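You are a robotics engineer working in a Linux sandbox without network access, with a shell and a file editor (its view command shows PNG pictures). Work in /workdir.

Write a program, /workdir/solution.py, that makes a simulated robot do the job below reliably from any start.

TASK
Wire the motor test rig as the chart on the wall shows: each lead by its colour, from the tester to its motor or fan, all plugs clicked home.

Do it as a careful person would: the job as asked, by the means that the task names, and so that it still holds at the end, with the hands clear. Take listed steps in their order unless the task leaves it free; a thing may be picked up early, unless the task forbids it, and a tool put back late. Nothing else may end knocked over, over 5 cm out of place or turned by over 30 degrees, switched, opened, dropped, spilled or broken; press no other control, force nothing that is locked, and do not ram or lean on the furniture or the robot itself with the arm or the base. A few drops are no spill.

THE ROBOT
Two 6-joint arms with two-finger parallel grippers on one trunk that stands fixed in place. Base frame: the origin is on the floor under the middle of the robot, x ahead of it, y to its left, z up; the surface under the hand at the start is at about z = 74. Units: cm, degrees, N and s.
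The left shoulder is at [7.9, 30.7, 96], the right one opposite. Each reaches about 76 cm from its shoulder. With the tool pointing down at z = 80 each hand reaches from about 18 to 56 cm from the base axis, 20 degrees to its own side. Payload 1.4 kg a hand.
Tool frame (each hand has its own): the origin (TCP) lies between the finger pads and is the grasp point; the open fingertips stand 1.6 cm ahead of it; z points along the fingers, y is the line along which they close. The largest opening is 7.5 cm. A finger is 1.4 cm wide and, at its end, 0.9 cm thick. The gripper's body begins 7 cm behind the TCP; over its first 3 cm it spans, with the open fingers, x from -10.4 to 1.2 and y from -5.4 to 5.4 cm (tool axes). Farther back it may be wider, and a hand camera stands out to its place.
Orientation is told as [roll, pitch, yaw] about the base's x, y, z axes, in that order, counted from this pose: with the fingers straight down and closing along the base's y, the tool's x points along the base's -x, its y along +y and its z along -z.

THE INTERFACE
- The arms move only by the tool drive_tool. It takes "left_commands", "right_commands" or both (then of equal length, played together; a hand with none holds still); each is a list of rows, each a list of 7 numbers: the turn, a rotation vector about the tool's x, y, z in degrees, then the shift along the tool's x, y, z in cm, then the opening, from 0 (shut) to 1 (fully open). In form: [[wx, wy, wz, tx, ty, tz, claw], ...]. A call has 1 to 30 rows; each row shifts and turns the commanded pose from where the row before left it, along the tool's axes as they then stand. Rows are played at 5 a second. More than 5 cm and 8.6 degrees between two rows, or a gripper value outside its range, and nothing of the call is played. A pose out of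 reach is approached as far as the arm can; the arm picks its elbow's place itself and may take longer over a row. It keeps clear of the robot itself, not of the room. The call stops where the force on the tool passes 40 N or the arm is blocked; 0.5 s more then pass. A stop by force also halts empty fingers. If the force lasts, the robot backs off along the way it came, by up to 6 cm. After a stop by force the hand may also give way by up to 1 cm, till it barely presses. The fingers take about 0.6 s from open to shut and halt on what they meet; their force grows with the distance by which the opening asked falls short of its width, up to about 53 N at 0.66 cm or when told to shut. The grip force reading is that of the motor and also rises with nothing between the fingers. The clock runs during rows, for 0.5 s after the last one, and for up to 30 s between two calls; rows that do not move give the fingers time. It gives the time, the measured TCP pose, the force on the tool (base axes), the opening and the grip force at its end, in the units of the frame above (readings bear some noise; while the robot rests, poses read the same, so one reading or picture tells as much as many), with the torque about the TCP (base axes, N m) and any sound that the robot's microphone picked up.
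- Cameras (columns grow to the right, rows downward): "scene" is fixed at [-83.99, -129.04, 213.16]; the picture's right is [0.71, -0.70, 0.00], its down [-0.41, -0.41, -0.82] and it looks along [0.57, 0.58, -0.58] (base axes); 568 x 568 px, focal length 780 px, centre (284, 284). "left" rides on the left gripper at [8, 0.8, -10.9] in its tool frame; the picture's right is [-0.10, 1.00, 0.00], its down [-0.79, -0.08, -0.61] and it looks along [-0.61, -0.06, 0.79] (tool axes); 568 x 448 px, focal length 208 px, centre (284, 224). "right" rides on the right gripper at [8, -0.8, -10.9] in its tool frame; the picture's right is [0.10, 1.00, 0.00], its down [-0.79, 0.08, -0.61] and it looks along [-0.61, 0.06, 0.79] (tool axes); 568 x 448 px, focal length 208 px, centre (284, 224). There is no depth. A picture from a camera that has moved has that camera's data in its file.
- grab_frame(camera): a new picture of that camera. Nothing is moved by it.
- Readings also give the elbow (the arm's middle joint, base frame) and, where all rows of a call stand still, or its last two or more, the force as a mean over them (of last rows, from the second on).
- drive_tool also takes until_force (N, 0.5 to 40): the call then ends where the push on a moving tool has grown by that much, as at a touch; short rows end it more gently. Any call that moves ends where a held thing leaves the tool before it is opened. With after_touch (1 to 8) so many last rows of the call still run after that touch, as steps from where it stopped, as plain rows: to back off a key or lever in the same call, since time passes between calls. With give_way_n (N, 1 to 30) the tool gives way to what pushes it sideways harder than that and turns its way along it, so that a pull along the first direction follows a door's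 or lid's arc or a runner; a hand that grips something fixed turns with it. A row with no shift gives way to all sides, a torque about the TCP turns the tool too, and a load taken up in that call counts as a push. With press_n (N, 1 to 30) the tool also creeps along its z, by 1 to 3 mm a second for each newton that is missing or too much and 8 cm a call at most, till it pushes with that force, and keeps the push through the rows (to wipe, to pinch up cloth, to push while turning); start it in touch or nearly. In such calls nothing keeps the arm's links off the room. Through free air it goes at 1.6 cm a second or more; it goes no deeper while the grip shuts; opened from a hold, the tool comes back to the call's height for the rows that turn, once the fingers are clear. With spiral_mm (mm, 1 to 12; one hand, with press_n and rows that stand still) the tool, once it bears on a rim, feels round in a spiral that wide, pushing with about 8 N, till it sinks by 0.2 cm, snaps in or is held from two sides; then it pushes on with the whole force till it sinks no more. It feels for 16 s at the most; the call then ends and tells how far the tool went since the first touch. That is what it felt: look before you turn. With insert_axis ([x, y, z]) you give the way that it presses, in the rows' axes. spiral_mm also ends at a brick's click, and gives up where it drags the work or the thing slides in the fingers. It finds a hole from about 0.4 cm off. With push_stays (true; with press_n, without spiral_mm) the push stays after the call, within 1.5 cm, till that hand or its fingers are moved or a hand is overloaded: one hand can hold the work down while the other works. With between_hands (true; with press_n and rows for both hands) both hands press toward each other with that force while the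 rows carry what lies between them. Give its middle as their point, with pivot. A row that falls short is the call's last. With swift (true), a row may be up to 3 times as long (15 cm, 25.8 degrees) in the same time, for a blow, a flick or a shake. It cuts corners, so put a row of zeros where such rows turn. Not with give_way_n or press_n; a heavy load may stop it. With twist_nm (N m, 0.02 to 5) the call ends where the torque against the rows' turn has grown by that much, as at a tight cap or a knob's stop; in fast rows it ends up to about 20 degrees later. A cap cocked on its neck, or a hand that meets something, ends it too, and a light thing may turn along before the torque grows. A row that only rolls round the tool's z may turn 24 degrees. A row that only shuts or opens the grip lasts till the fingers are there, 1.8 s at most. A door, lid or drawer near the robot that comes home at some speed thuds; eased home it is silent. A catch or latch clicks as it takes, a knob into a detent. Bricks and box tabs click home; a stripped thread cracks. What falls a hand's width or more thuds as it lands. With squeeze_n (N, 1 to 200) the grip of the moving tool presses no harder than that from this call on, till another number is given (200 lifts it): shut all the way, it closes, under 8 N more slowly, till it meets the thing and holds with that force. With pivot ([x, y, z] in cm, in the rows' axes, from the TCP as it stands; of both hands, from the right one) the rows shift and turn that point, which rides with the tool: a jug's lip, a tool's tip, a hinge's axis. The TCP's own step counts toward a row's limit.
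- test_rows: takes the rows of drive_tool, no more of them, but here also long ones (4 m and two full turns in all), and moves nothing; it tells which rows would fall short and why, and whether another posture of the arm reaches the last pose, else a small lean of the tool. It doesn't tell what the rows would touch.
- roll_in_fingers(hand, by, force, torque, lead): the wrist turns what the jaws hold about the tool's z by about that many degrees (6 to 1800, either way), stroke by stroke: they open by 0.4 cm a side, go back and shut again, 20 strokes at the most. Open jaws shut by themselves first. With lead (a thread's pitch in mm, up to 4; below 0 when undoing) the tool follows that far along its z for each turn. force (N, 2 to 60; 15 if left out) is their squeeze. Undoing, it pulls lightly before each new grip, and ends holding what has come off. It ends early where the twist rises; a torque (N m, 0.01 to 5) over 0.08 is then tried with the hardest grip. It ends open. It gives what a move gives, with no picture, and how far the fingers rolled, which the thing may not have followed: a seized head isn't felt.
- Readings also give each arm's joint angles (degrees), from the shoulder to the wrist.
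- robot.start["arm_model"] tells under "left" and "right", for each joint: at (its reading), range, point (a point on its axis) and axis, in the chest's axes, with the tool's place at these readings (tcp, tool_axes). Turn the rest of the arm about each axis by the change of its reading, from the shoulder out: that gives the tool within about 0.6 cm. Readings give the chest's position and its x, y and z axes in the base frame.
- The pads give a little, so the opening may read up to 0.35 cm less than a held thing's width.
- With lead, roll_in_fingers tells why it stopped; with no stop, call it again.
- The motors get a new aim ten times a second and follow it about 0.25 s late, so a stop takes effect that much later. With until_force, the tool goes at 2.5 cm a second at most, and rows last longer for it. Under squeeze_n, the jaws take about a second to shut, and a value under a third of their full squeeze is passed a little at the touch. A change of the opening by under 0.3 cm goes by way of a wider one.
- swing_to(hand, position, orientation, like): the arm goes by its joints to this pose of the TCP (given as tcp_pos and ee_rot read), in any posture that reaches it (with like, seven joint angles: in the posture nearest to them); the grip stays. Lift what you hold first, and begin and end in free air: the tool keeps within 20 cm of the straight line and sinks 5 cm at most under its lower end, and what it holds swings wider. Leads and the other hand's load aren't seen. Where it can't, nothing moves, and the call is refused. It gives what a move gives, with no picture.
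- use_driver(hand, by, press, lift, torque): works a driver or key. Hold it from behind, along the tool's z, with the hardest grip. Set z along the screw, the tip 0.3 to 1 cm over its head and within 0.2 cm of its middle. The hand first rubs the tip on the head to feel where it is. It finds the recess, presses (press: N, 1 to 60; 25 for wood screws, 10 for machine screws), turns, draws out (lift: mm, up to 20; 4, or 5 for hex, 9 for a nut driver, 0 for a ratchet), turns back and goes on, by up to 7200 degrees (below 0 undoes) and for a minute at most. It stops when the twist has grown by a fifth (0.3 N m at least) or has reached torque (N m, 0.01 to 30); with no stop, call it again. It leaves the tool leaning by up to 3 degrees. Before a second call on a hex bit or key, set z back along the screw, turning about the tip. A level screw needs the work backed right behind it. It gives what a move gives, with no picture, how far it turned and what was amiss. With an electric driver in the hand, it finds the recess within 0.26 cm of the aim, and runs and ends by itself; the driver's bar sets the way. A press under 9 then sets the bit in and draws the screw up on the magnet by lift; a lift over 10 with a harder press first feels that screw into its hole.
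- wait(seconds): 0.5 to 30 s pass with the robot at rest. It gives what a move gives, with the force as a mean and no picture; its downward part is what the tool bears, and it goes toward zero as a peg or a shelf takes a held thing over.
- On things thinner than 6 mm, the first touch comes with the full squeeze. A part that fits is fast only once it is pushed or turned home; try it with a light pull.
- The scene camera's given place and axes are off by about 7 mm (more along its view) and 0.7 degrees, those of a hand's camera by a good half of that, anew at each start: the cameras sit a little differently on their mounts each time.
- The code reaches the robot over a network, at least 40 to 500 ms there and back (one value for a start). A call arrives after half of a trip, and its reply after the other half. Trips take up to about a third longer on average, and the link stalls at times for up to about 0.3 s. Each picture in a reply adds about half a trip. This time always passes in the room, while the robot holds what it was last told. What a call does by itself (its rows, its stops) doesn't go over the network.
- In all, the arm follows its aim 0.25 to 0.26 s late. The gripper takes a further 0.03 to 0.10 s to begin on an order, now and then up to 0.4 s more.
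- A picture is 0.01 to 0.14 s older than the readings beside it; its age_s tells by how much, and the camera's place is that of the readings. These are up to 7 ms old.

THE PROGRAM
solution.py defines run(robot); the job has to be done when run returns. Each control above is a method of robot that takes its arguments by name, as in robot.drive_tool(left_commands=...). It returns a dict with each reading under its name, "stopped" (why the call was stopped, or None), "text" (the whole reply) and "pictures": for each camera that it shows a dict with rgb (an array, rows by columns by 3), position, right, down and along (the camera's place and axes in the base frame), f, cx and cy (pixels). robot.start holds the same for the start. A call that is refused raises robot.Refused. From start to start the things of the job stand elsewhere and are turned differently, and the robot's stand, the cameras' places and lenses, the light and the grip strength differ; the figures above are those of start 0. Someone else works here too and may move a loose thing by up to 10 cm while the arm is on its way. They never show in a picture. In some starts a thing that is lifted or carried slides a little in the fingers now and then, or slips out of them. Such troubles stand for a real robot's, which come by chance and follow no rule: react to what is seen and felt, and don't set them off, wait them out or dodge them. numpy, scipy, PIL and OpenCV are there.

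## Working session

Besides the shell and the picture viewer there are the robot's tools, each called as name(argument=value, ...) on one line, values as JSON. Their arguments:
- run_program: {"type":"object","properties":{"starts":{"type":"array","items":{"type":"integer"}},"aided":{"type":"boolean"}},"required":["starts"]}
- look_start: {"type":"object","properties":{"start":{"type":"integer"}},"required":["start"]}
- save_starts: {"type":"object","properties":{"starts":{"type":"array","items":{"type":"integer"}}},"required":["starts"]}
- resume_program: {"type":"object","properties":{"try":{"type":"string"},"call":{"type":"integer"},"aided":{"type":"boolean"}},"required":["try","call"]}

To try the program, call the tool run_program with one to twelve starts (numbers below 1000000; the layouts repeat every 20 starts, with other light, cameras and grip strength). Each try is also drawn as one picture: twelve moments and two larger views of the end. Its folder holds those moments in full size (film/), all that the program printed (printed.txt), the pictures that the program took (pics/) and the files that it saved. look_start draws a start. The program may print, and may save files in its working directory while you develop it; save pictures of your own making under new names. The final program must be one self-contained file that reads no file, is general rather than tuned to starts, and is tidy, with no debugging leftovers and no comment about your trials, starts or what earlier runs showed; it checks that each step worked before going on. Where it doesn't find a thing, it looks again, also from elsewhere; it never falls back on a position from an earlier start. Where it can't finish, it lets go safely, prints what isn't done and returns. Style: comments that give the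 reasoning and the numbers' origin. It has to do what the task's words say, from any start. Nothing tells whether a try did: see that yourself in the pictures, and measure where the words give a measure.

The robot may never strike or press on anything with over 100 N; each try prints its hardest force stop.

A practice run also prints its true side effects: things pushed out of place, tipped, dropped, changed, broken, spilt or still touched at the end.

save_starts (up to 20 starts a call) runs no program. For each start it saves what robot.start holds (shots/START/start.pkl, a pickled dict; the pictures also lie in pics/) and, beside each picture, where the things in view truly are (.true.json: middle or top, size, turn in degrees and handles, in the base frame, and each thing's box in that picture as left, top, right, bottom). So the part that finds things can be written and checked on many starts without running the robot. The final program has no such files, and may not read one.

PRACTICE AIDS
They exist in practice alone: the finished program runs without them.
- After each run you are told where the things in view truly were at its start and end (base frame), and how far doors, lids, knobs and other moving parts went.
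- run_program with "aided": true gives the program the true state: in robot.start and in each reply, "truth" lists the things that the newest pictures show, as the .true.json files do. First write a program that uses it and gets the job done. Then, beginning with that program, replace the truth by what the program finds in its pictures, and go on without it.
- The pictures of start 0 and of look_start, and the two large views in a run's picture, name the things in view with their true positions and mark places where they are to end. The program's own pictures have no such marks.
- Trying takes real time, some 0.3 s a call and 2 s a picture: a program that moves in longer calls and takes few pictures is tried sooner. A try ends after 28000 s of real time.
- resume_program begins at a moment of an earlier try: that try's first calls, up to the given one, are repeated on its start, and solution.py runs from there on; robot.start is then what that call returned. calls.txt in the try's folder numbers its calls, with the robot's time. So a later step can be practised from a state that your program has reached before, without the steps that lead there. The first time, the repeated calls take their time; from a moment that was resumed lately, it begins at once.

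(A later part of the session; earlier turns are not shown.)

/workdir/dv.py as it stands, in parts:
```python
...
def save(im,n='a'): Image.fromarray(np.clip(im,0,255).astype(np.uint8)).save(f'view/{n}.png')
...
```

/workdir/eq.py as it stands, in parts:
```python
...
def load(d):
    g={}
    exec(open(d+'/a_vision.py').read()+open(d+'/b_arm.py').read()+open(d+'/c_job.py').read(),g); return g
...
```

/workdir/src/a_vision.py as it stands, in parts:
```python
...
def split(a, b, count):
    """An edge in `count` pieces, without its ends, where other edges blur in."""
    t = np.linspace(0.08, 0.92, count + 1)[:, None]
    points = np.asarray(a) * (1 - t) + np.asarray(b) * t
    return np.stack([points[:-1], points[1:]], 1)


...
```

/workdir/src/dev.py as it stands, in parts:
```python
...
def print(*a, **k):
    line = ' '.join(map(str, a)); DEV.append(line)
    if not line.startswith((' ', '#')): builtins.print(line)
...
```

run_program(starts=[301,304,306,307,309,310,311,313,316,317,318,322])

```text
start 301: the program ran to its end; ended at 696 s after 462 calls; force stops 0; side effects: none; picture: runs/026_start301/film.png
truly, at the start (base frame, cm): red lead middle [28.4, -16.9, 74.3]; red plug middle [35.8, -8.8, 74.6], turned -57.0 degrees; red plug middle [38.7, -13.2, 74.6], turned -57.0 degrees; green lead middle [33.8, 22.2, 74.4]; green plug middle [42.7, 28.9, 74.6], turned -63.0 degrees; green plug middle [44.1, 24.6, 74.6], turned -66.0 degrees; blue lead middle [35.1, -15.3, 74.5]; blue plug middle [45.2, -11.8, 74.6], turned -84.0 degrees; blue plug middle [45.7, -16.9, 74.6], turned -84.0 degrees; yellow lead middle [34.4, 16.2, 74.4]; yellow plug middle [44.9, 19.4, 74.6], turned -84.0 degrees; yellow plug middle [45.3, 14.3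, 74.6], turned -87.0 degrees; white lead middle [31.6, -5.4, 74.3]; white plug middle [38.6, 3.0, 74.6], turned -54.0 degrees; white plug middle [41.7, -1.2, 74.6], turned -54.0 degrees; folded orange t-shirt middle [19.1, -56.6, 77.1], turned -89.0 degrees
truly, at the end (base frame, cm): red lead middle [41.1, 16.1, 76.6]; red plug middle [49.8, 8.7, 78.1], turned -93.0 degrees; red plug middle [49.7, 23.4, 78.1], turned -86.0 degrees; green lead middle [39.6, 10.3, 76.2]; green plug middle [49.8, 16.0, 78.1], turned -90.0 degrees; green plug middle [49.8, 4.9, 78.1], turned -90.0 degrees; blue lead middle [41.6, -5.6, 76.5]; blue plug middle [49.8, -13.4, 78.1], turned -92.0 degrees; blue plug middle [49.8, 1.2, 78.1], turned -89.0 degrees; yellow lead middle [41.6, -11.2, 76.6]; yellow plug middle [49.9, -20.0, 78.0], turned -90.0 degrees; yellow plug middle [49.8, -2.5, 78.1], turned -89.0 degrees; white lead middle [42.0, -16.3, 76.9]; white plug middle [49.8, -26.5, 78.0], turned -91.0 degrees; white plug middle [49.8, -6.3, 78.1], turned -87.0 degrees; folded orange t-shirt middle [19.1, -56.6, 77.1], turned -89.0 degrees
All ten plugs are clicked home.

start 304: the program ran to its end; ended at 695 s after 429 calls; force stops 0; side effects: none; picture: runs/026_start304/film.png
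truly, at the start (base frame, cm): red lead middle [36.3, -16.4, 74.3]; red plug middle [45.4, -10.4, 74.6], turned -71.0 degrees; red plug middle [47.2, -15.2, 74.6], turned -70.0 degrees; green lead middle [35.2, 25.8, 74.4]; green plug middle [45.1, 30.3, 74.6], turned -80.0 degrees; green plug middle [46.1, 25.2, 74.6], turned -80.0 degrees; blue lead middle [27.7, -19.6, 74.4]; blue plug middle [38.3, -16.2, 74.6], turned -82.0 degrees; blue plug middle [38.3, -21.1, 74.6], turned -85.0 degrees; yellow lead middle [35.7, 17.9, 74.3]; yellow plug middle [46.2, 14.8, 74.6], turned -120.0 degrees; yellow plug middle [43.6, 10.3, 74.6], turned -120.0 degrees; white lead middle [34.8, 7.6, 74.3]; white plug middle [45.4, 5.0, 74.6], turned -117.0 degrees; white plug middle [43.0, 0.4, 74.6], turned -117.0 degrees; folded orange t-shirt middle [19.0, -56.6, 77.1], turned -89.0 degrees
truly, at the end (base frame, cm): red lead middle [41.2, 16.0, 76.5]; red plug middle [49.8, 8.6, 78.1], turned -90.0 degrees; red plug middle [49.8, 23.4, 78.1], turned -87.0 degrees; green lead middle [39.5, 10.3, 76.1]; green plug middle [49.7, 16.0, 78.0], turned -89.0 degrees; green plug middle [49.8, 4.9, 78.0], turned -91.0 degrees; blue lead middle [41.4, -6.1, 76.3]; blue plug middle [49.8, -13.4, 78.1], turned -92.0 degrees; blue plug middle [49.8, 1.2, 78.0], turned -89.0 degrees; yellow lead middle [41.5, -11.2, 76.6]; yellow plug middle [49.8, -20.0, 78.0], turned -90.0 degrees; yellow plug middle [49.8, -2.6, 78.1], turned -89.0 degrees; white lead middle [42.0, -16.4, 76.8]; white plug middle [49.8, -26.5, 78.0], turned -90.0 degrees; white plug middle [49.8, -6.2, 78.0], turned -89.0 degrees; folded orange t-shirt middle [19.0, -56.6, 77.1], turned -89.0 degrees
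All ten plugs are clicked home.

start 306: the program ran to its end; ended at 827 s after 476 calls; force stops 1, the hardest at 40 N; side effects: none; picture: runs/026_start306/film.png
truly, at the start (base frame, cm): red lead middle [21.4, -7.9, 74.4]; red plug middle [31.7, -3.6, 74.6], turned -82.0 degrees; red plug middle [32.2, -9.7, 74.6], turned -85.0 degrees; green lead middle [28.2, 14.2, 74.4]; green plug middle [38.9, 17.2, 74.6], turned -86.0 degrees; green plug middle [38.6, 13.2, 74.6], turned -80.0 degrees; blue lead middle [26.0, -32.0, 74.3]; blue plug middle [35.8, -27.2, 74.6], turned -78.0 degrees; blue plug middle [36.9, -32.2, 74.6], turned -78.0 degrees; yellow lead middle [29.3, 9.1, 74.3]; yellow plug middle [40.1, 7.0, 74.6], turned -113.0 degrees; yellow plug middle [37.9, 2.5, 74.6], turned -113.0 degrees; white lead middle [28.8, -3.2, 74.3]; white plug middle [39.7, -3.9, 74.6], turned -107.0 degrees; white plug middle [38.2, -8.9, 74.6], turned -102.0 degrees
truly, at the end (base frame, cm): red lead middle [34.8, 11.1, 76.3]; red plug middle [44.8, 18.5, 78.0], turned -90.0 degrees; red plug middle [44.8, 3.6, 78.0], turned -91.0 degrees; green lead middle [34.6, 5.4, 76.1]; green plug middle [44.8, 11.0, 78.0], turned -90.0 degrees; green plug middle [44.8, -0.1, 78.1], turned -90.0 degrees; blue lead middle [36.3, -11.1, 76.2]; blue plug middle [44.8, -18.5, 78.0], turned -90.0 degrees; blue plug middle [44.8, -3.9, 78.0], turned -88.0 degrees; yellow lead middle [36.3, -16.1, 76.8]; yellow plug middle [44.8, -24.9, 78.0], turned -93.0 degrees; yellow plug middle [44.8, -7.6, 78.1], turned -88.0 degrees; white lead middle [35.6, -21.5, 76.1]; white plug middle [44.8, -11.2, 78.1], turned -88.0 degrees; white plug middle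 [44.8, -31.5, 78.0], turned -92.0 degrees; folded orange t-shirt middle [14.0, -61.6, 77.1], turned -89.0 degrees
yellow lead: the fingers didn't close on the plug alone
All ten plugs are clicked home.

start 307: the program ran to its end; ended at 652 s after 459 calls; force stops 0; side effects: none; picture: runs/026_start307/film.png
truly, at the start (base frame, cm): red lead middle [29.1, -13.0, 74.3]; red plug middle [40.0, -11.8, 74.6], turned -97.0 degrees; red plug middle [39.3, -17.0, 74.6], turned -97.0 degrees; green lead middle [29.7, 19.7, 74.3]; green plug middle [39.3, 24.9, 74.6], turned -75.0 degrees; green plug middle [40.6, 19.9, 74.6], turned -75.0 degrees; blue lead middle [21.5, -18.9, 74.3]; blue plug middle [32.2, -21.5, 74.6], turned -117.0 degrees; blue plug middle [29.8, -26.1, 74.6], turned -117.0 degrees; yellow lead middle [24.6, 11.9, 74.3]; yellow plug middle [35.3, 9.5, 74.6], turned -117.0 degrees; yellow plug middle [33.0, 4.8, 74.6], turned -117.0 degrees; white lead middle [27.7, -2.5, 74.3]; white plug middle [38.2, 0.7, 74.6], turned -87.0 degrees; white plug middle [38.4, -4.5, 74.6], turned -87.0 degrees
truly, at the end (base frame, cm): red lead middle [36.2, 11.0, 76.5]; red plug middle [44.8, 3.6, 78.1], turned -90.0 degrees; red plug middle [44.8, 18.5, 78.0], turned -88.0 degrees; green lead middle [34.5, 5.3, 76.2]; green plug middle [44.8, 11.0, 78.1], turned -88.0 degrees; green plug middle [44.7, 0.0, 78.0], turned -91.0 degrees; blue lead middle [36.3, -11.2, 76.3]; blue plug middle [44.8, -18.4, 78.0], turned -92.0 degrees; blue plug middle [44.7, -3.8, 78.0], turned -88.0 degrees; yellow lead middle [36.3, -16.0, 76.6]; yellow plug middle [44.8, -24.9, 77.9], turned -91.0 degrees; yellow plug middle [44.8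, -7.5, 78.1], turned -89.0 degrees; white lead middle [36.9, -21.2, 76.9]; white plug middle [44.8, -31.4, 78.1], turned -92.0 degrees; white plug middle [44.8, -11.2, 78.0], turned -88.0 degrees; folded orange t-shirt middle [14.1, -61.6, 77.1], turned -89.0 degrees
All ten plugs are clicked home.

start 309: the program ran to its end; ended at 784 s after 574 calls; force stops 0; side effects: none; picture: runs/026_start309/film.png
truly, at the start (base frame, cm): red lead middle [28.8, -13.9, 74.5]; red plug middle [37.7, -7.4, 74.6], turned -68.0 degrees; red plug middle [39.5, -12.3, 74.6], turned -66.0 degrees; green lead middle [29.2, 16.9, 74.4]; green plug middle [38.1, 23.2, 74.6], turned -68.0 degrees; green plug middle [39.8, 18.5, 74.6], turned -69.0 degrees; blue lead middle [28.4, -20.7, 74.4]; blue plug middle [39.4, -21.1, 74.6], turned -104.0 degrees; blue plug middle [37.8, -26.1, 74.6], turned -106.0 degrees; yellow lead middle [30.8, 11.4, 74.4]; yellow plug middle [41.3, 14.2, 74.6], turned -87.0 degrees; yellow plug middle [41.6, 9.3, 74.6], turned -89.0 degrees; white lead middle [35.1, -11.4, 74.3]; white plug middle [45.5, -8.2, 74.6], turned -86.0 degrees; white plug middle [46.0, -13.4, 74.6], turned -86.0 degrees; folded orange t-shirt middle [19.1, -56.6, 77.1], turned -89.0 degrees
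truly, at the end (base frame, cm): red lead middle [39.8, 16.1, 76.2]; red plug middle [49.7, 23.5, 78.1], turned -90.0 degrees; red plug middle [49.8, 8.6, 78.1], turned -91.0 degrees; green lead middle [39.5, 10.4, 76.1]; green plug middle [49.7, 16.0, 78.1], turned -90.0 degrees; green plug middle [49.7, 4.9, 78.1], turned -90.0 degrees; blue lead middle [41.3, -6.0, 76.3]; blue plug middle [49.8, -13.4, 78.1], turned -92.0 degrees; blue plug middle [49.8, 1.2, 78.0], turned -89.0 degrees; yellow lead middle [40.1, -11.2, 76.2]; yellow plug middle [49.8, -20.0, 78.1], turned 90.0 degrees; yellow plug middle [49.8, -2.5, 77.9], turned 91.0 degrees; white lead middle [40.6, -16.1, 76.0]; white plug middle [49.8, -6.2, 78.1], turned -89.0 degrees; white plug middle [49.8, -26.4, 78.0], turned -91.0 degrees; folded orange t-shirt middle [19.1, -56.6, 77.1], turned -89.0 degrees
All ten plugs are clicked home.

start 310: the program ran to its end; ended at 882 s after 509 calls; force stops 0; side effects: none; picture: runs/026_start310/film.png
truly, at the start (base frame, cm): red lead middle [26.6, -5.9, 74.4]; red plug middle [36.7, -10.1, 74.6], turned -125.0 degrees; red plug middle [33.5, -14.4, 74.6], turned -128.0 degrees; green lead middle [27.6, 23.1, 74.3]; green plug middle [38.4, 24.2, 74.6], turned -98.0 degrees; green plug middle [37.7, 19.0, 74.6], turned -98.0 degrees; blue lead middle [29.9, -18.4, 74.3]; blue plug middle [40.9, -15.5, 74.6], turned -103.0 degrees; blue plug middle [39.7, -20.6, 74.6], turned -103.0 degrees; yellow lead middle [26.9, 13.8, 74.3]; yellow plug middle [37.8, 14.7, 74.6], turned -99.0 degrees; yellow plug middle [37.0, 9.6, 74.6], turned -99.0 degrees; white lead middle [30.2, -5.6, 74.4]; white plug middle [39.5,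 0.2, 74.6], turned -73.0 degrees; white plug middle [41.1, -4.8, 74.6], turned -71.0 degrees
truly, at the end (base frame, cm): red lead middle [36.1, 15.9, 76.5]; red plug middle [44.8, 8.6, 78.1], turned -92.0 degrees; red plug middle [44.8, 23.4, 78.0], turned -85.0 degrees; green lead middle [34.6, 10.4, 76.2]; green plug middle [44.8, 16.0, 78.1], turned -89.0 degrees; green plug middle [44.8, 4.9, 78.1], turned -90.0 degrees; blue lead middle [36.3, -6.2, 76.4]; blue plug middle [44.8, -13.4, 78.0], turned -92.0 degrees; blue plug middle [44.8, 1.2, 78.1], turned -89.0 degrees; yellow lead middle [36.7, -11.3, 76.3]; yellow plug middle [44.8, -20.0, 78.0], turned -90.0 degrees; yellow plug middle [44.8, -2.5, 78.0], turned -89.0 degrees; white lead middle [35.5, -16.3, 76.0]; white plug middle [44.8, -6.2, 78.0], turned -88.0 degrees; white plug middle [44.8, -26.5, 77.9], turned -91.0 degrees; folded orange t-shirt middle [14.0, -56.6, 77.1], turned -89.0 degrees
blue lead: the plug didn't click home
All ten plugs are clicked home.

start 311: the program ran to its end; ended at 675 s after 511 calls; force stops 0; side effects: none; picture: runs/026_start311/film.png
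truly, at the start (base frame, cm): red lead middle [27.9, -12.2, 74.3]; red plug middle [38.5, -9.6, 74.6], turned -90.0 degrees; red plug middle [38.5, -14.8, 74.6], turned -90.0 degrees; green lead middle [24.1, 22.5, 74.3]; green plug middle [35.0, 23.0, 74.6], turned -101.0 degrees; green plug middle [34.0, 17.9, 74.6], turned -101.0 degrees; blue lead middle [32.2, -22.6, 74.3]; blue plug middle [42.8, -19.7, 74.6], turned -88.0 degrees; blue plug middle [42.9, -24.9, 74.6], turned -88.0 degrees; yellow lead middle [29.7, 13.1, 74.3]; yellow plug middle [40.6, 11.8, 74.6], turned -110.0 degrees; yellow plug middle [38.8, 6.9, 74.6], turned -110.0 degrees; white lead middle [34.6, -4.6, 74.3]; white plug middle [45.5, -3.2, 74.6], turned -96.0 degrees; white plug middle [44.9, -8.4, 74.6], turned -96.0 degrees
truly, at the end (base frame, cm): red lead middle [41.2, 15.4, 77.1]; red plug middle [49.7, 23.5, 78.2], turned 90.0 degrees; red plug middle [49.8, 8.6, 78.1], turned 89.0 degrees; green lead middle [39.5, 10.4, 76.1]; green plug middle [49.8, 16.0, 78.0], turned -90.0 degrees; green plug middle [49.7, 4.9, 78.1], turned -90.0 degrees; blue lead middle [41.3, -6.1, 76.4]; blue plug middle [49.8, -13.4, 78.1], turned -92.0 degrees; blue plug middle [49.8, 1.2, 78.0], turned -89.0 degrees; yellow lead middle [41.3, -11.1, 76.8]; yellow plug middle [49.9, -20.0, 78.0], turned -90.0 degrees; yellow plug middle [49.8, -2.5, 78.1], turned -89.0 degrees; white lead middle [40.6, -16.4, 75.9]; white plug middle [49.8, -6.3, 78.0], turned -86.0 degrees; white plug middle [49.8, -26.4, 78.0], turned -91.0 degrees; folded orange t-shirt middle [19.1, -56.6, 77.1], turned -89.0 degrees
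red lead: the plug sits askew in the fingers
red lead: the plug didn't click home
All ten plugs are clicked home.

start 313: the program ran to its end; ended at 902 s after 631 calls; force stops 0; side effects: none; picture: runs/026_start313/film.png
truly, at the start (base frame, cm): red lead middle [24.0, -22.9, 74.3]; red plug middle [33.1, -16.8, 74.6], turned -70.0 degrees; red plug middle [34.9, -21.7, 74.6], turned -70.0 degrees; green lead middle [18.7, 17.8, 74.3]; green plug middle [29.5, 16.3, 74.6], turned -112.0 degrees; green plug middle [27.6, 11.5, 74.6], turned -112.0 degrees; blue lead middle [15.7, -25.4, 74.4]; blue plug middle [26.0, -29.0, 74.6], turned -123.0 degrees; blue plug middle [23.1, -33.4, 74.6], turned -123.0 degrees; yellow lead middle [25.9, 6.8, 74.3]; yellow plug middle [36.0, 11.8, 74.6], turned -86.0 degrees; yellow plug middle [36.4, 6.6, 74.6], turned -86.0 degrees; white lead middle [25.1, -6.8, 74.3]; white plug middle [35.1, -2.2, 74.6], turned -79.0 degrees; white plug middle [36.1, -7.3, 74.6], turned -79.0 degrees
truly, at the end (base frame, cm): red lead middle [29.8, 6.1, 76.0]; red plug middle [39.8, 13.4, 78.0], turned -89.0 degrees; red plug middle [39.8, -1.4, 77.9], turned -91.0 degrees; green lead middle [30.7, 0.6, 76.4]; green plug middle [39.8, -5.1, 78.0], turned -92.0 degrees; green plug middle [39.8, 6.0, 78.0], turned -89.0 degrees; blue lead middle [29.8, -16.1, 75.9]; blue plug middle [39.8, -8.8, 78.0], turned -88.0 degrees; blue plug middle [39.8, -23.5, 77.9], turned -91.0 degrees; yellow lead middle [31.5, -21.1, 77.1]; yellow plug middle [39.8, -29.9, 78.0], turned -93.0 degrees; yellow plug middle [39.8, -12.5, 78.0], turned -88.0 degrees; white lead middle [31.9, -26.5, 76.6]; white plug middle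 [39.8, -36.5, 78.0], turned -91.0 degrees; white plug middle [39.8, -16.3, 78.0], turned -87.0 degrees; folded orange t-shirt middle [9.0, -66.6, 77.1], turned -89.0 degrees
green lead: the plug didn't click home
All ten plugs are clicked home.

start 316: the program ran to its end; ended at 807 s after 458 calls; force stops 0; side effects: none; picture: runs/026_start316/film.png
truly, at the start (base frame, cm): red lead middle [33.6, -9.0, 74.3]; red plug middle [44.7, -7.4, 74.6], turned -91.0 degrees; red plug middle [43.6, -12.1, 74.6], turned -94.0 degrees; green lead middle [29.2, 25.9, 74.3]; green plug middle [40.0, 23.9, 74.6], turned -114.0 degrees; green plug middle [37.8, 19.1, 74.6], turned -114.0 degrees; blue lead middle [28.3, -15.8, 74.3]; blue plug middle [39.4, -16.2, 74.6], turned -104.0 degrees; blue plug middle [37.7, -21.1, 74.6], turned -108.0 degrees; yellow lead middle [28.7, 14.2, 74.3]; yellow plug middle [39.7, 15.0, 74.6], turned -99.0 degrees; yellow plug middle [38.8, 9.9, 74.6], turned -99.0 degrees; white lead middle [33.7, -1.3, 74.3]; white plug middle [44.6, 2.7, 74.6], turned -77.0 degrees; white plug middle [43.7, -2.7, 74.6], turned -77.0 degrees
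truly, at the end (base frame, cm): red lead middle [41.2, 16.1, 76.6]; red plug middle [49.8, 8.6, 78.1], turned -90.0 degrees; red plug middle [49.8, 23.5, 78.1], turned -89.0 degrees; green lead middle [39.6, 10.3, 76.2]; green plug middle [49.8, 16.0, 78.0], turned -89.0 degrees; green plug middle [49.8, 5.0, 78.1], turned -91.0 degrees; blue lead middle [41.4, -6.1, 76.4]; blue plug middle [49.8, -13.4, 78.1], turned -92.0 degrees; blue plug middle [49.8, 1.2, 78.1], turned -89.0 degrees; yellow lead middle [41.6, -11.1, 76.4]; yellow plug middle [49.8, -20.0, 77.9], turned -90.0 degrees; yellow plug middle [49.8, -2.5, 78.1], turned -89.0 degrees; white lead middle [42.0, -16.2, 76.9]; white plug middle [49.8, -26.4, 78.1], turned -93.0 degrees; white plug middle [49.8, -6.2, 78.0], turned -88.0 degrees; folded orange t-shirt middle [19.1, -56.6, 77.1], turned -89.0 degrees
All ten plugs are clicked home.

start 317: the program ran to its end; ended at 514 s after 400 calls; force stops 0; side effects: none; picture: runs/026_start317/film.png
truly, at the start (base frame, cm): red lead middle [26.1, -14.7, 74.3]; red plug middle [35.4, -8.9, 74.6], turned -72.0 degrees; red plug middle [37.0, -13.8, 74.6], turned -72.0 degrees; green lead middle [16.1, 21.1, 74.3]; green plug middle [26.9, 22.8, 74.6], turned -95.0 degrees; green plug middle [26.4, 17.6, 74.6], turned -95.0 degrees; blue lead middle [26.2, -29.6, 74.3]; blue plug middle [35.7, -24.1, 74.6], turned -74.0 degrees; blue plug middle [37.1, -29.1, 74.6], turned -74.0 degrees; yellow lead middle [24.5, 10.0, 74.3]; yellow plug middle [33.8, 15.9, 74.6], turned -72.0 degrees; yellow plug middle [35.4, 10.9, 74.6], turned -72.0 degrees; white lead middle [25.1, 0.2, 74.3]; white plug middle [35.3, 4.1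, 74.6], turned -83.0 degrees; white plug middle [36.0, -1.0, 74.6], turned -83.0 degrees
truly, at the end (base frame, cm): red lead middle [29.8, 16.4, 76.0]; red plug middle [39.7, 23.6, 77.9], turned -94.0 degrees; red plug middle [39.8, 8.6, 78.0], turned -90.0 degrees; green lead middle [29.6, 10.3, 76.1]; green plug middle [39.8, 16.0, 78.0], turned -90.0 degrees; green plug middle [39.8, 4.9, 78.0], turned -90.0 degrees; blue lead middle [31.1, -6.3, 76.2]; blue plug middle [39.8, -13.4, 78.0], turned -92.0 degrees; blue plug middle [39.7, 1.1, 78.0], turned -86.0 degrees; yellow lead middle [31.5, -11.1, 76.5]; yellow plug middle [39.8, -19.9, 78.0], turned -94.0 degrees; yellow plug middle [39.7, -2.6, 78.1], turned -88.0 degrees; white lead middle [32.0, -16.3, 76.8]; white plug middle [39.9, -26.5, 78.0], turned -90.0 degrees; white plug middle [39.8, -6.2, 78.0], turned -89.0 degrees; folded orange t-shirt middle [9.1, -56.6, 77.1], turned -89.0 degrees
All ten plugs are clicked home.

start 318: the program ran to its end; ended at 765 s after 455 calls; force stops 0; side effects: none; picture: runs/026_start318/film.png
truly, at the start (base frame, cm): red lead middle [25.4, -0.7, 74.4]; red plug middle [36.3, -0.2, 74.6], turned -100.0 degrees; red plug middle [35.4, -5.2, 74.6], turned -101.0 degrees; green lead middle [28.0, 19.0, 74.3]; green plug middle [37.0, 25.2, 74.6], turned -70.0 degrees; green plug middle [38.8, 20.3, 74.6], turned -70.0 degrees; blue lead middle [28.0, -11.8, 74.3]; blue plug middle [38.9, -11.0, 74.6], turned -99.0 degrees; blue plug middle [38.1, -16.1, 74.6], turned -99.0 degrees; yellow lead middle [29.9, 7.5, 74.3]; yellow plug middle [40.0, 11.9, 74.6], turned -80.0 degrees; yellow plug middle [40.9, 6.8, 74.6],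 turned -80.0 degrees; white lead middle [36.4, -0.5, 74.3]; white plug middle [46.6, 3.4, 74.6], turned -83.0 degrees; white plug middle [47.3, -1.8, 74.6], turned -83.0 degrees
truly, at the end (base frame, cm): red lead middle [41.2, 16.1, 76.5]; red plug middle [49.8, 8.6, 78.1], turned -90.0 degrees; red plug middle [49.8, 23.5, 78.1], turned -90.0 degrees; green lead middle [39.6, 10.2, 76.1]; green plug middle [49.8, 16.0, 78.0], turned -89.0 degrees; green plug middle [49.8, 4.9, 78.0], turned -90.0 degrees; blue lead middle [39.9, -6.2, 76.1]; blue plug middle [49.8, 1.1, 78.0], turned -88.0 degrees; blue plug middle [49.8, -13.4, 78.0], turned -92.0 degrees; yellow lead middle [41.5, -11.2, 76.6]; yellow plug middle [49.8, -20.0, 78.0], turned -90.0 degrees; yellow plug middle [49.8, -2.5, 78.0], turned -89.0 degrees; white lead middle [40.5, -16.2, 76.4]; white plug middle [49.8, -6.2, 78.1], turned -89.0 degrees; white plug middle [49.8, -26.5, 78.0], turned -90.0 degrees; folded orange t-shirt middle [19.0, -56.6, 77.1], turned -89.0 degrees
white lead: the plug didn't click home
All ten plugs are clicked home.

start 322: the program ran to its end; ended at 729 s after 410 calls; force stops 0; side effects: none; picture: runs/026_start322/film.png
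truly, at the start (base frame, cm): red lead middle [34.0, -12.3, 74.3]; red plug middle [44.4, -9.0, 74.6], turned -86.0 degrees; red plug middle [44.8, -14.2, 74.6], turned -86.0 degrees; green lead middle [33.7, 30.2, 74.3]; green plug middle [44.3, 27.5, 74.6], turned -118.0 degrees; green plug middle [41.8, 22.9, 74.6], turned -118.0 degrees; blue lead middle [27.3, -14.8, 74.4]; blue plug middle [37.4, -10.7, 74.6], turned -82.0 degrees; blue plug middle [38.3, -15.9, 74.6], turned -80.0 degrees; yellow lead middle [35.0, 7.4, 74.3]; yellow plug middle [44.5, 11.7, 74.6], turned -71.0 degrees; yellow plug middle [46.2, 6.8, 74.6], turned -71.0 degrees; white lead middle [30.5, 0.3, 74.3]; white plug middle [40.4, 4.9, 74.6], turned -79.0 degrees; white plug middle [41.4, -0.2, 74.6], turned -79.0 degrees
truly, at the end (base frame, cm): red lead middle [41.0, 16.0, 76.6]; red plug middle [49.8, 8.7, 78.1], turned -92.0 degrees; red plug middle [49.6, 23.4, 78.1], turned -87.0 degrees; green lead middle [39.5, 10.5, 76.2]; green plug middle [49.7, 16.0, 78.1], turned -90.0 degrees; green plug middle [49.7, 5.0, 78.0], turned -91.0 degrees; blue lead middle [39.9, -6.1, 76.1]; blue plug middle [49.8, 1.2, 78.1], turned -89.0 degrees; blue plug middle [49.8, -13.5, 78.1], turned -91.0 degrees; yellow lead middle [41.6, -11.0, 76.8]; yellow plug middle [49.8, -19.9, 78.0], turned -93.0 degrees; yellow plug middle [49.8, -2.5, 78.0], turned -89.0 degrees; white lead middle [40.5, -16.1, 76.2]; white plug middle [49.8, -6.2, 78.0], turned -88.0 degrees; white plug middle [49.8, -26.5, 78.1], turned -91.0 degrees; folded orange t-shirt middle [19.1, -56.6, 77.1], turned -89.0 degrees
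All ten plugs are clicked home.
```

```bash
cd /workdir && grep -n -i "stop\|force" runs/026_start306/calls.txt | grep -v until_force | head; sed -n 1,5p runs/026_start306/calls.txt | cut -c1-250; for s in runs/026_*; do echo $s $(grep -c -i thud $s/calls.txt) $(grep -c -i "pop" $s/calls.txt) $(grep -c -i "snap" $s/calls.txt); done
```

```text
1 0.9 s drive_tool
2 2.2 s drive_tool
3 3.6 s wait
4 4.0 s grab_frame
5 6.2 s drive_tool
runs/026_start301 0 0 0
runs/026_start304 0 0 0
runs/026_start306 0 0 0
runs/026_start307 0 0 0
runs/026_start309 0 0 0
runs/026_start310 0 0 0
runs/026_start311 0 0 0
runs/026_start313 0 0 0
runs/026_start316 0 0 0
runs/026_start317 0 0 0
runs/026_start318 0 0 0
runs/026_start322 0 0 0
```

View /workdir/runs/026_start306/film.png

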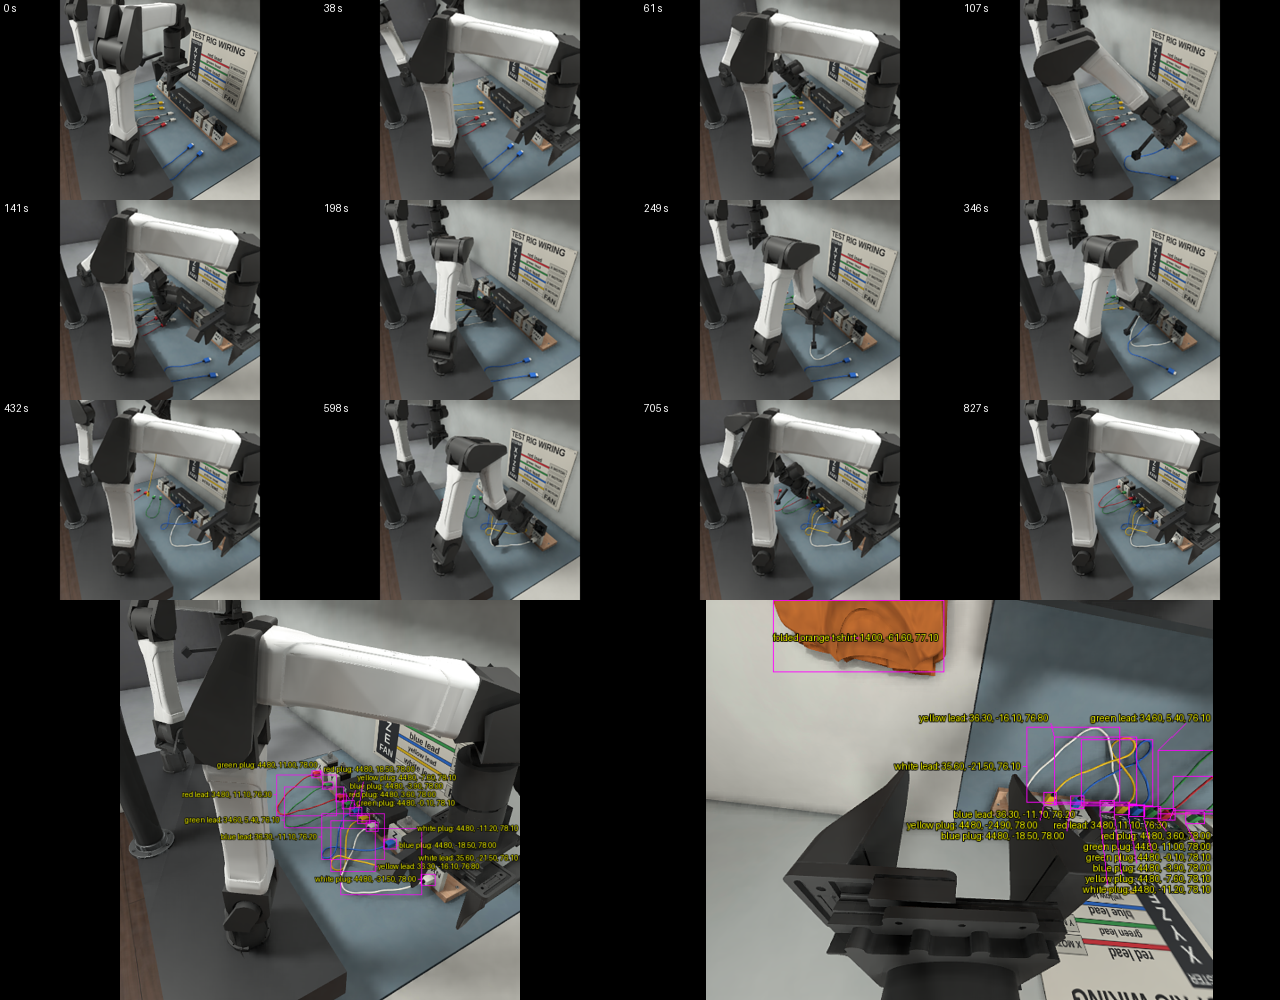

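```bash
cd /workdir && grep -n "swing" runs/026_*/calls.txt; ls runs/026_start306/pics | wc -l; ls runs/026_start306/pics | sed -n 7,14p; cat runs/026_start306/pics/$(ls runs/026_start306/pics | grep json | sed -n 8p); cat runs/026_start306/printed.txt
```

```text
runs/026_start306/calls.txt:247:247 456.6 s swing_to
runs/026_start311/calls.txt:435:435 573.5 s swing_to
runs/026_start316/calls.txt:368:368 658.0 s swing_to
272
004_right.json
004_right.png
007_right.json
007_right.png
009_right.json
009_right.png
014_left.json
014_left.png
{"position": [22.93, 16.82, 101.14], "right": [0.0918, 0.9957, 0.0117], "down": [0.7302, -0.0753, 0.6791], "along": [0.6771, -0.0539, -0.734], "f": 207.9, "cx": 284.0, "cy": 224.0, "age_s": 0.026}yellow lead: the fingers didn't close on the plug alone
All ten plugs are clicked home.
```

```bash
cd /workdir && sed -n 220,250p runs/026_start306/calls.txt | tr '\n' ';'; echo; ls runs/026_start306/pics | grep png | awk -F_ '$1>=215 && $1<=252' | tr '\n' ' '; python3 - <<'EOF'
import glob,json,os
from PIL import Image, ImageDraw
fs=[f for f in sorted(glob.glob('/workdir/runs/026_start306/pics/*.png')) if 222<=int(os.path.basename(f)[:3])<=250]
for f in fs: print(os.path.basename(f), json.load(open(f[:-4]+'.json'))['position'])
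fs=fs[-9:]
im=Image.new('RGB',(568*3,448*3))
for k,f in enumerate(fs):
    a=Image.open(f).convert('RGB').rotate(180); ImageDraw.Draw(a).text((5,5),os.path.basename(f),fill=(255,255,0)); im.paste(a,(568*(k%3),448*(k//3)))
im.save('/workdir/view/a.png')
EOF
```

```text
220 403.5 s drive_tool;221 406.9 s drive_tool;222 409.4 s drive_tool;223 409.8 s grab_frame;224 411.0 s test_rows;225 413.6 s drive_tool;226 413.9 s grab_frame;227 417.7 s drive_tool;228 418.1 s grab_frame;229 420.0 s drive_tool;230 420.4 s grab_frame;231 422.0 s drive_tool;232 423.5 s drive_tool;233 428.6 s drive_tool;234 431.5 s drive_tool;235 435.4 s wait;236 440.4 s drive_tool;237 440.7 s test_rows;238 444.0 s drive_tool;239 444.5 s grab_frame;240 445.8 s test_rows;241 448.5 s drive_tool;242 448.9 s grab_frame;243 450.8 s drive_tool;244 452.1 s drive_tool;245 453.6 s drive_tool;246 455.6 s drive_tool;247 456.6 s swing_to;248 457.1 s grab_frame;249 458.9 s test_rows;250 461.4 s drive_tool;
228_left.png 231_right.png 234_right.png 237_right.png 239_right.png 245_right.png 247_right.png 249_right.png 228_left.png [22.76, 16.7, 101.17]
231_right.png [23.98, -31.91, 102.16]
234_right.png [28.95, -27.49, 84.55]
237_right.png [29.24, -27.38, 78.06]
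239_right.png [29.14, -27.23, 75.92]
245_right.png [27.41, -5.28, 81.64]
247_right.png [28.45, -5.08, 79.93]
249_right.png [28.94, -4.92, 79.87]
```

View /workdir/view/a.png

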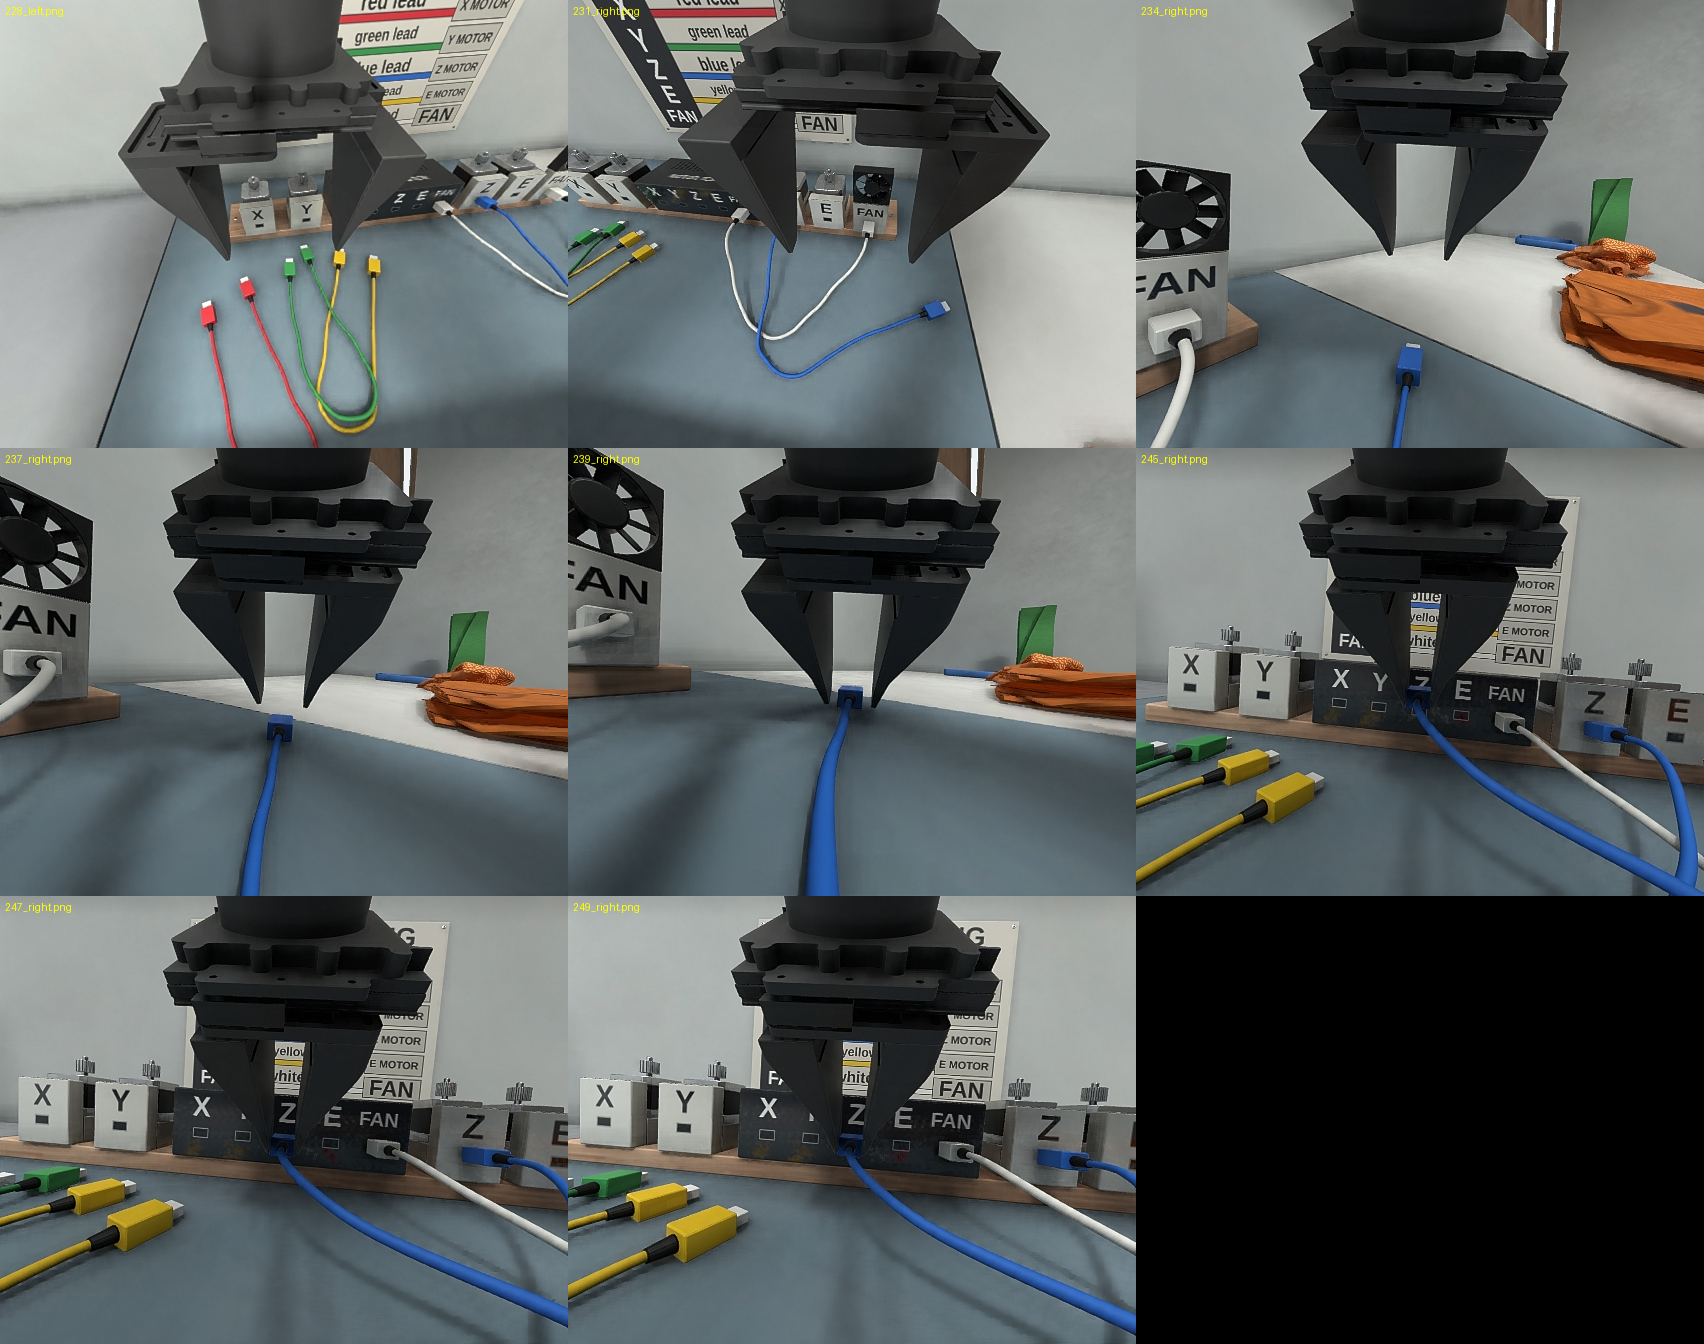

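```bash
cd /workdir && cat > fp.py <<'EOF'
import glob,json,os,sys
from PIL import Image, ImageDraw
run,lo,hi=sys.argv[1],int(sys.argv[2]),int(sys.argv[3])
calls=[int(l.split()[0]) for l in open(f'/workdir/runs/{run}/calls.txt') if 'grab_frame' in l]
fs=[f for f in sorted(glob.glob(f'/workdir/runs/{run}/pics/*.png'),key=lambda f:int(os.path.basename(f).split('_')[0])) if not os.path.basename(f).startswith('000')]
print(len(calls),len(fs))
sel=[(n,f) for n,f in zip(calls,fs) if lo<=n<=hi]
for n,f in sel: print(n,os.path.basename(f), json.load(open(f[:-4]+'.json'))['position'])
sel=sel[-12:]
im=Image.new('RGB',(568*3,448*((len(sel)+2)//3)))
for k,(n,f) in enumerate(sel):
    a=Image.open(f).convert('RGB').rotate(180); ImageDraw.Draw(a).text((5,5),f'call {n}',fill=(255,0,0)); im.paste(a,(568*(k%3),448*(k//3)))
im.save('/workdir/view/a.png')
EOF
python3 fp.py 026_start306 205 250;  sed -n 200,222p runs/026_start306/calls.txt | tr '\n' ';'
```

```text
133 133
208 245_right.png [27.41, -5.28, 81.64]
210 247_right.png [28.45, -5.08, 79.93]
212 249_right.png [28.94, -4.92, 79.87]
223 262_left.png [23.25, 16.82, 101.49]
226 265_left.png [26.05, 9.07, 87.65]
228 267_left.png [25.63, 8.73, 81.28]
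230 269_left.png [25.51, 8.61, 79.37]
239 279_left.png [22.0, 1.19, 89.03]
242 282_left.png [23.53, 1.85, 81.24]
248 289_left.png [23.0, 16.73, 101.17]
200 367.6 s grab_frame;201 369.6 s drive_tool;202 370.0 s grab_frame;203 371.5 s drive_tool;204 373.1 s drive_tool;205 373.5 s test_rows;206 380.4 s drive_tool;207 381.7 s drive_tool;208 382.1 s grab_frame;209 383.9 s drive_tool;210 384.4 s grab_frame;211 385.8 s drive_tool;212 386.2 s grab_frame;213 387.6 s drive_tool;214 389.8 s drive_tool;215 392.3 s drive_tool;216 394.6 s drive_tool;217 397.5 s drive_tool;218 400.8 s drive_tool;219 402.1 s drive_tool;220 403.5 s drive_tool;221 406.9 s drive_tool;222 409.4 s drive_tool;
```

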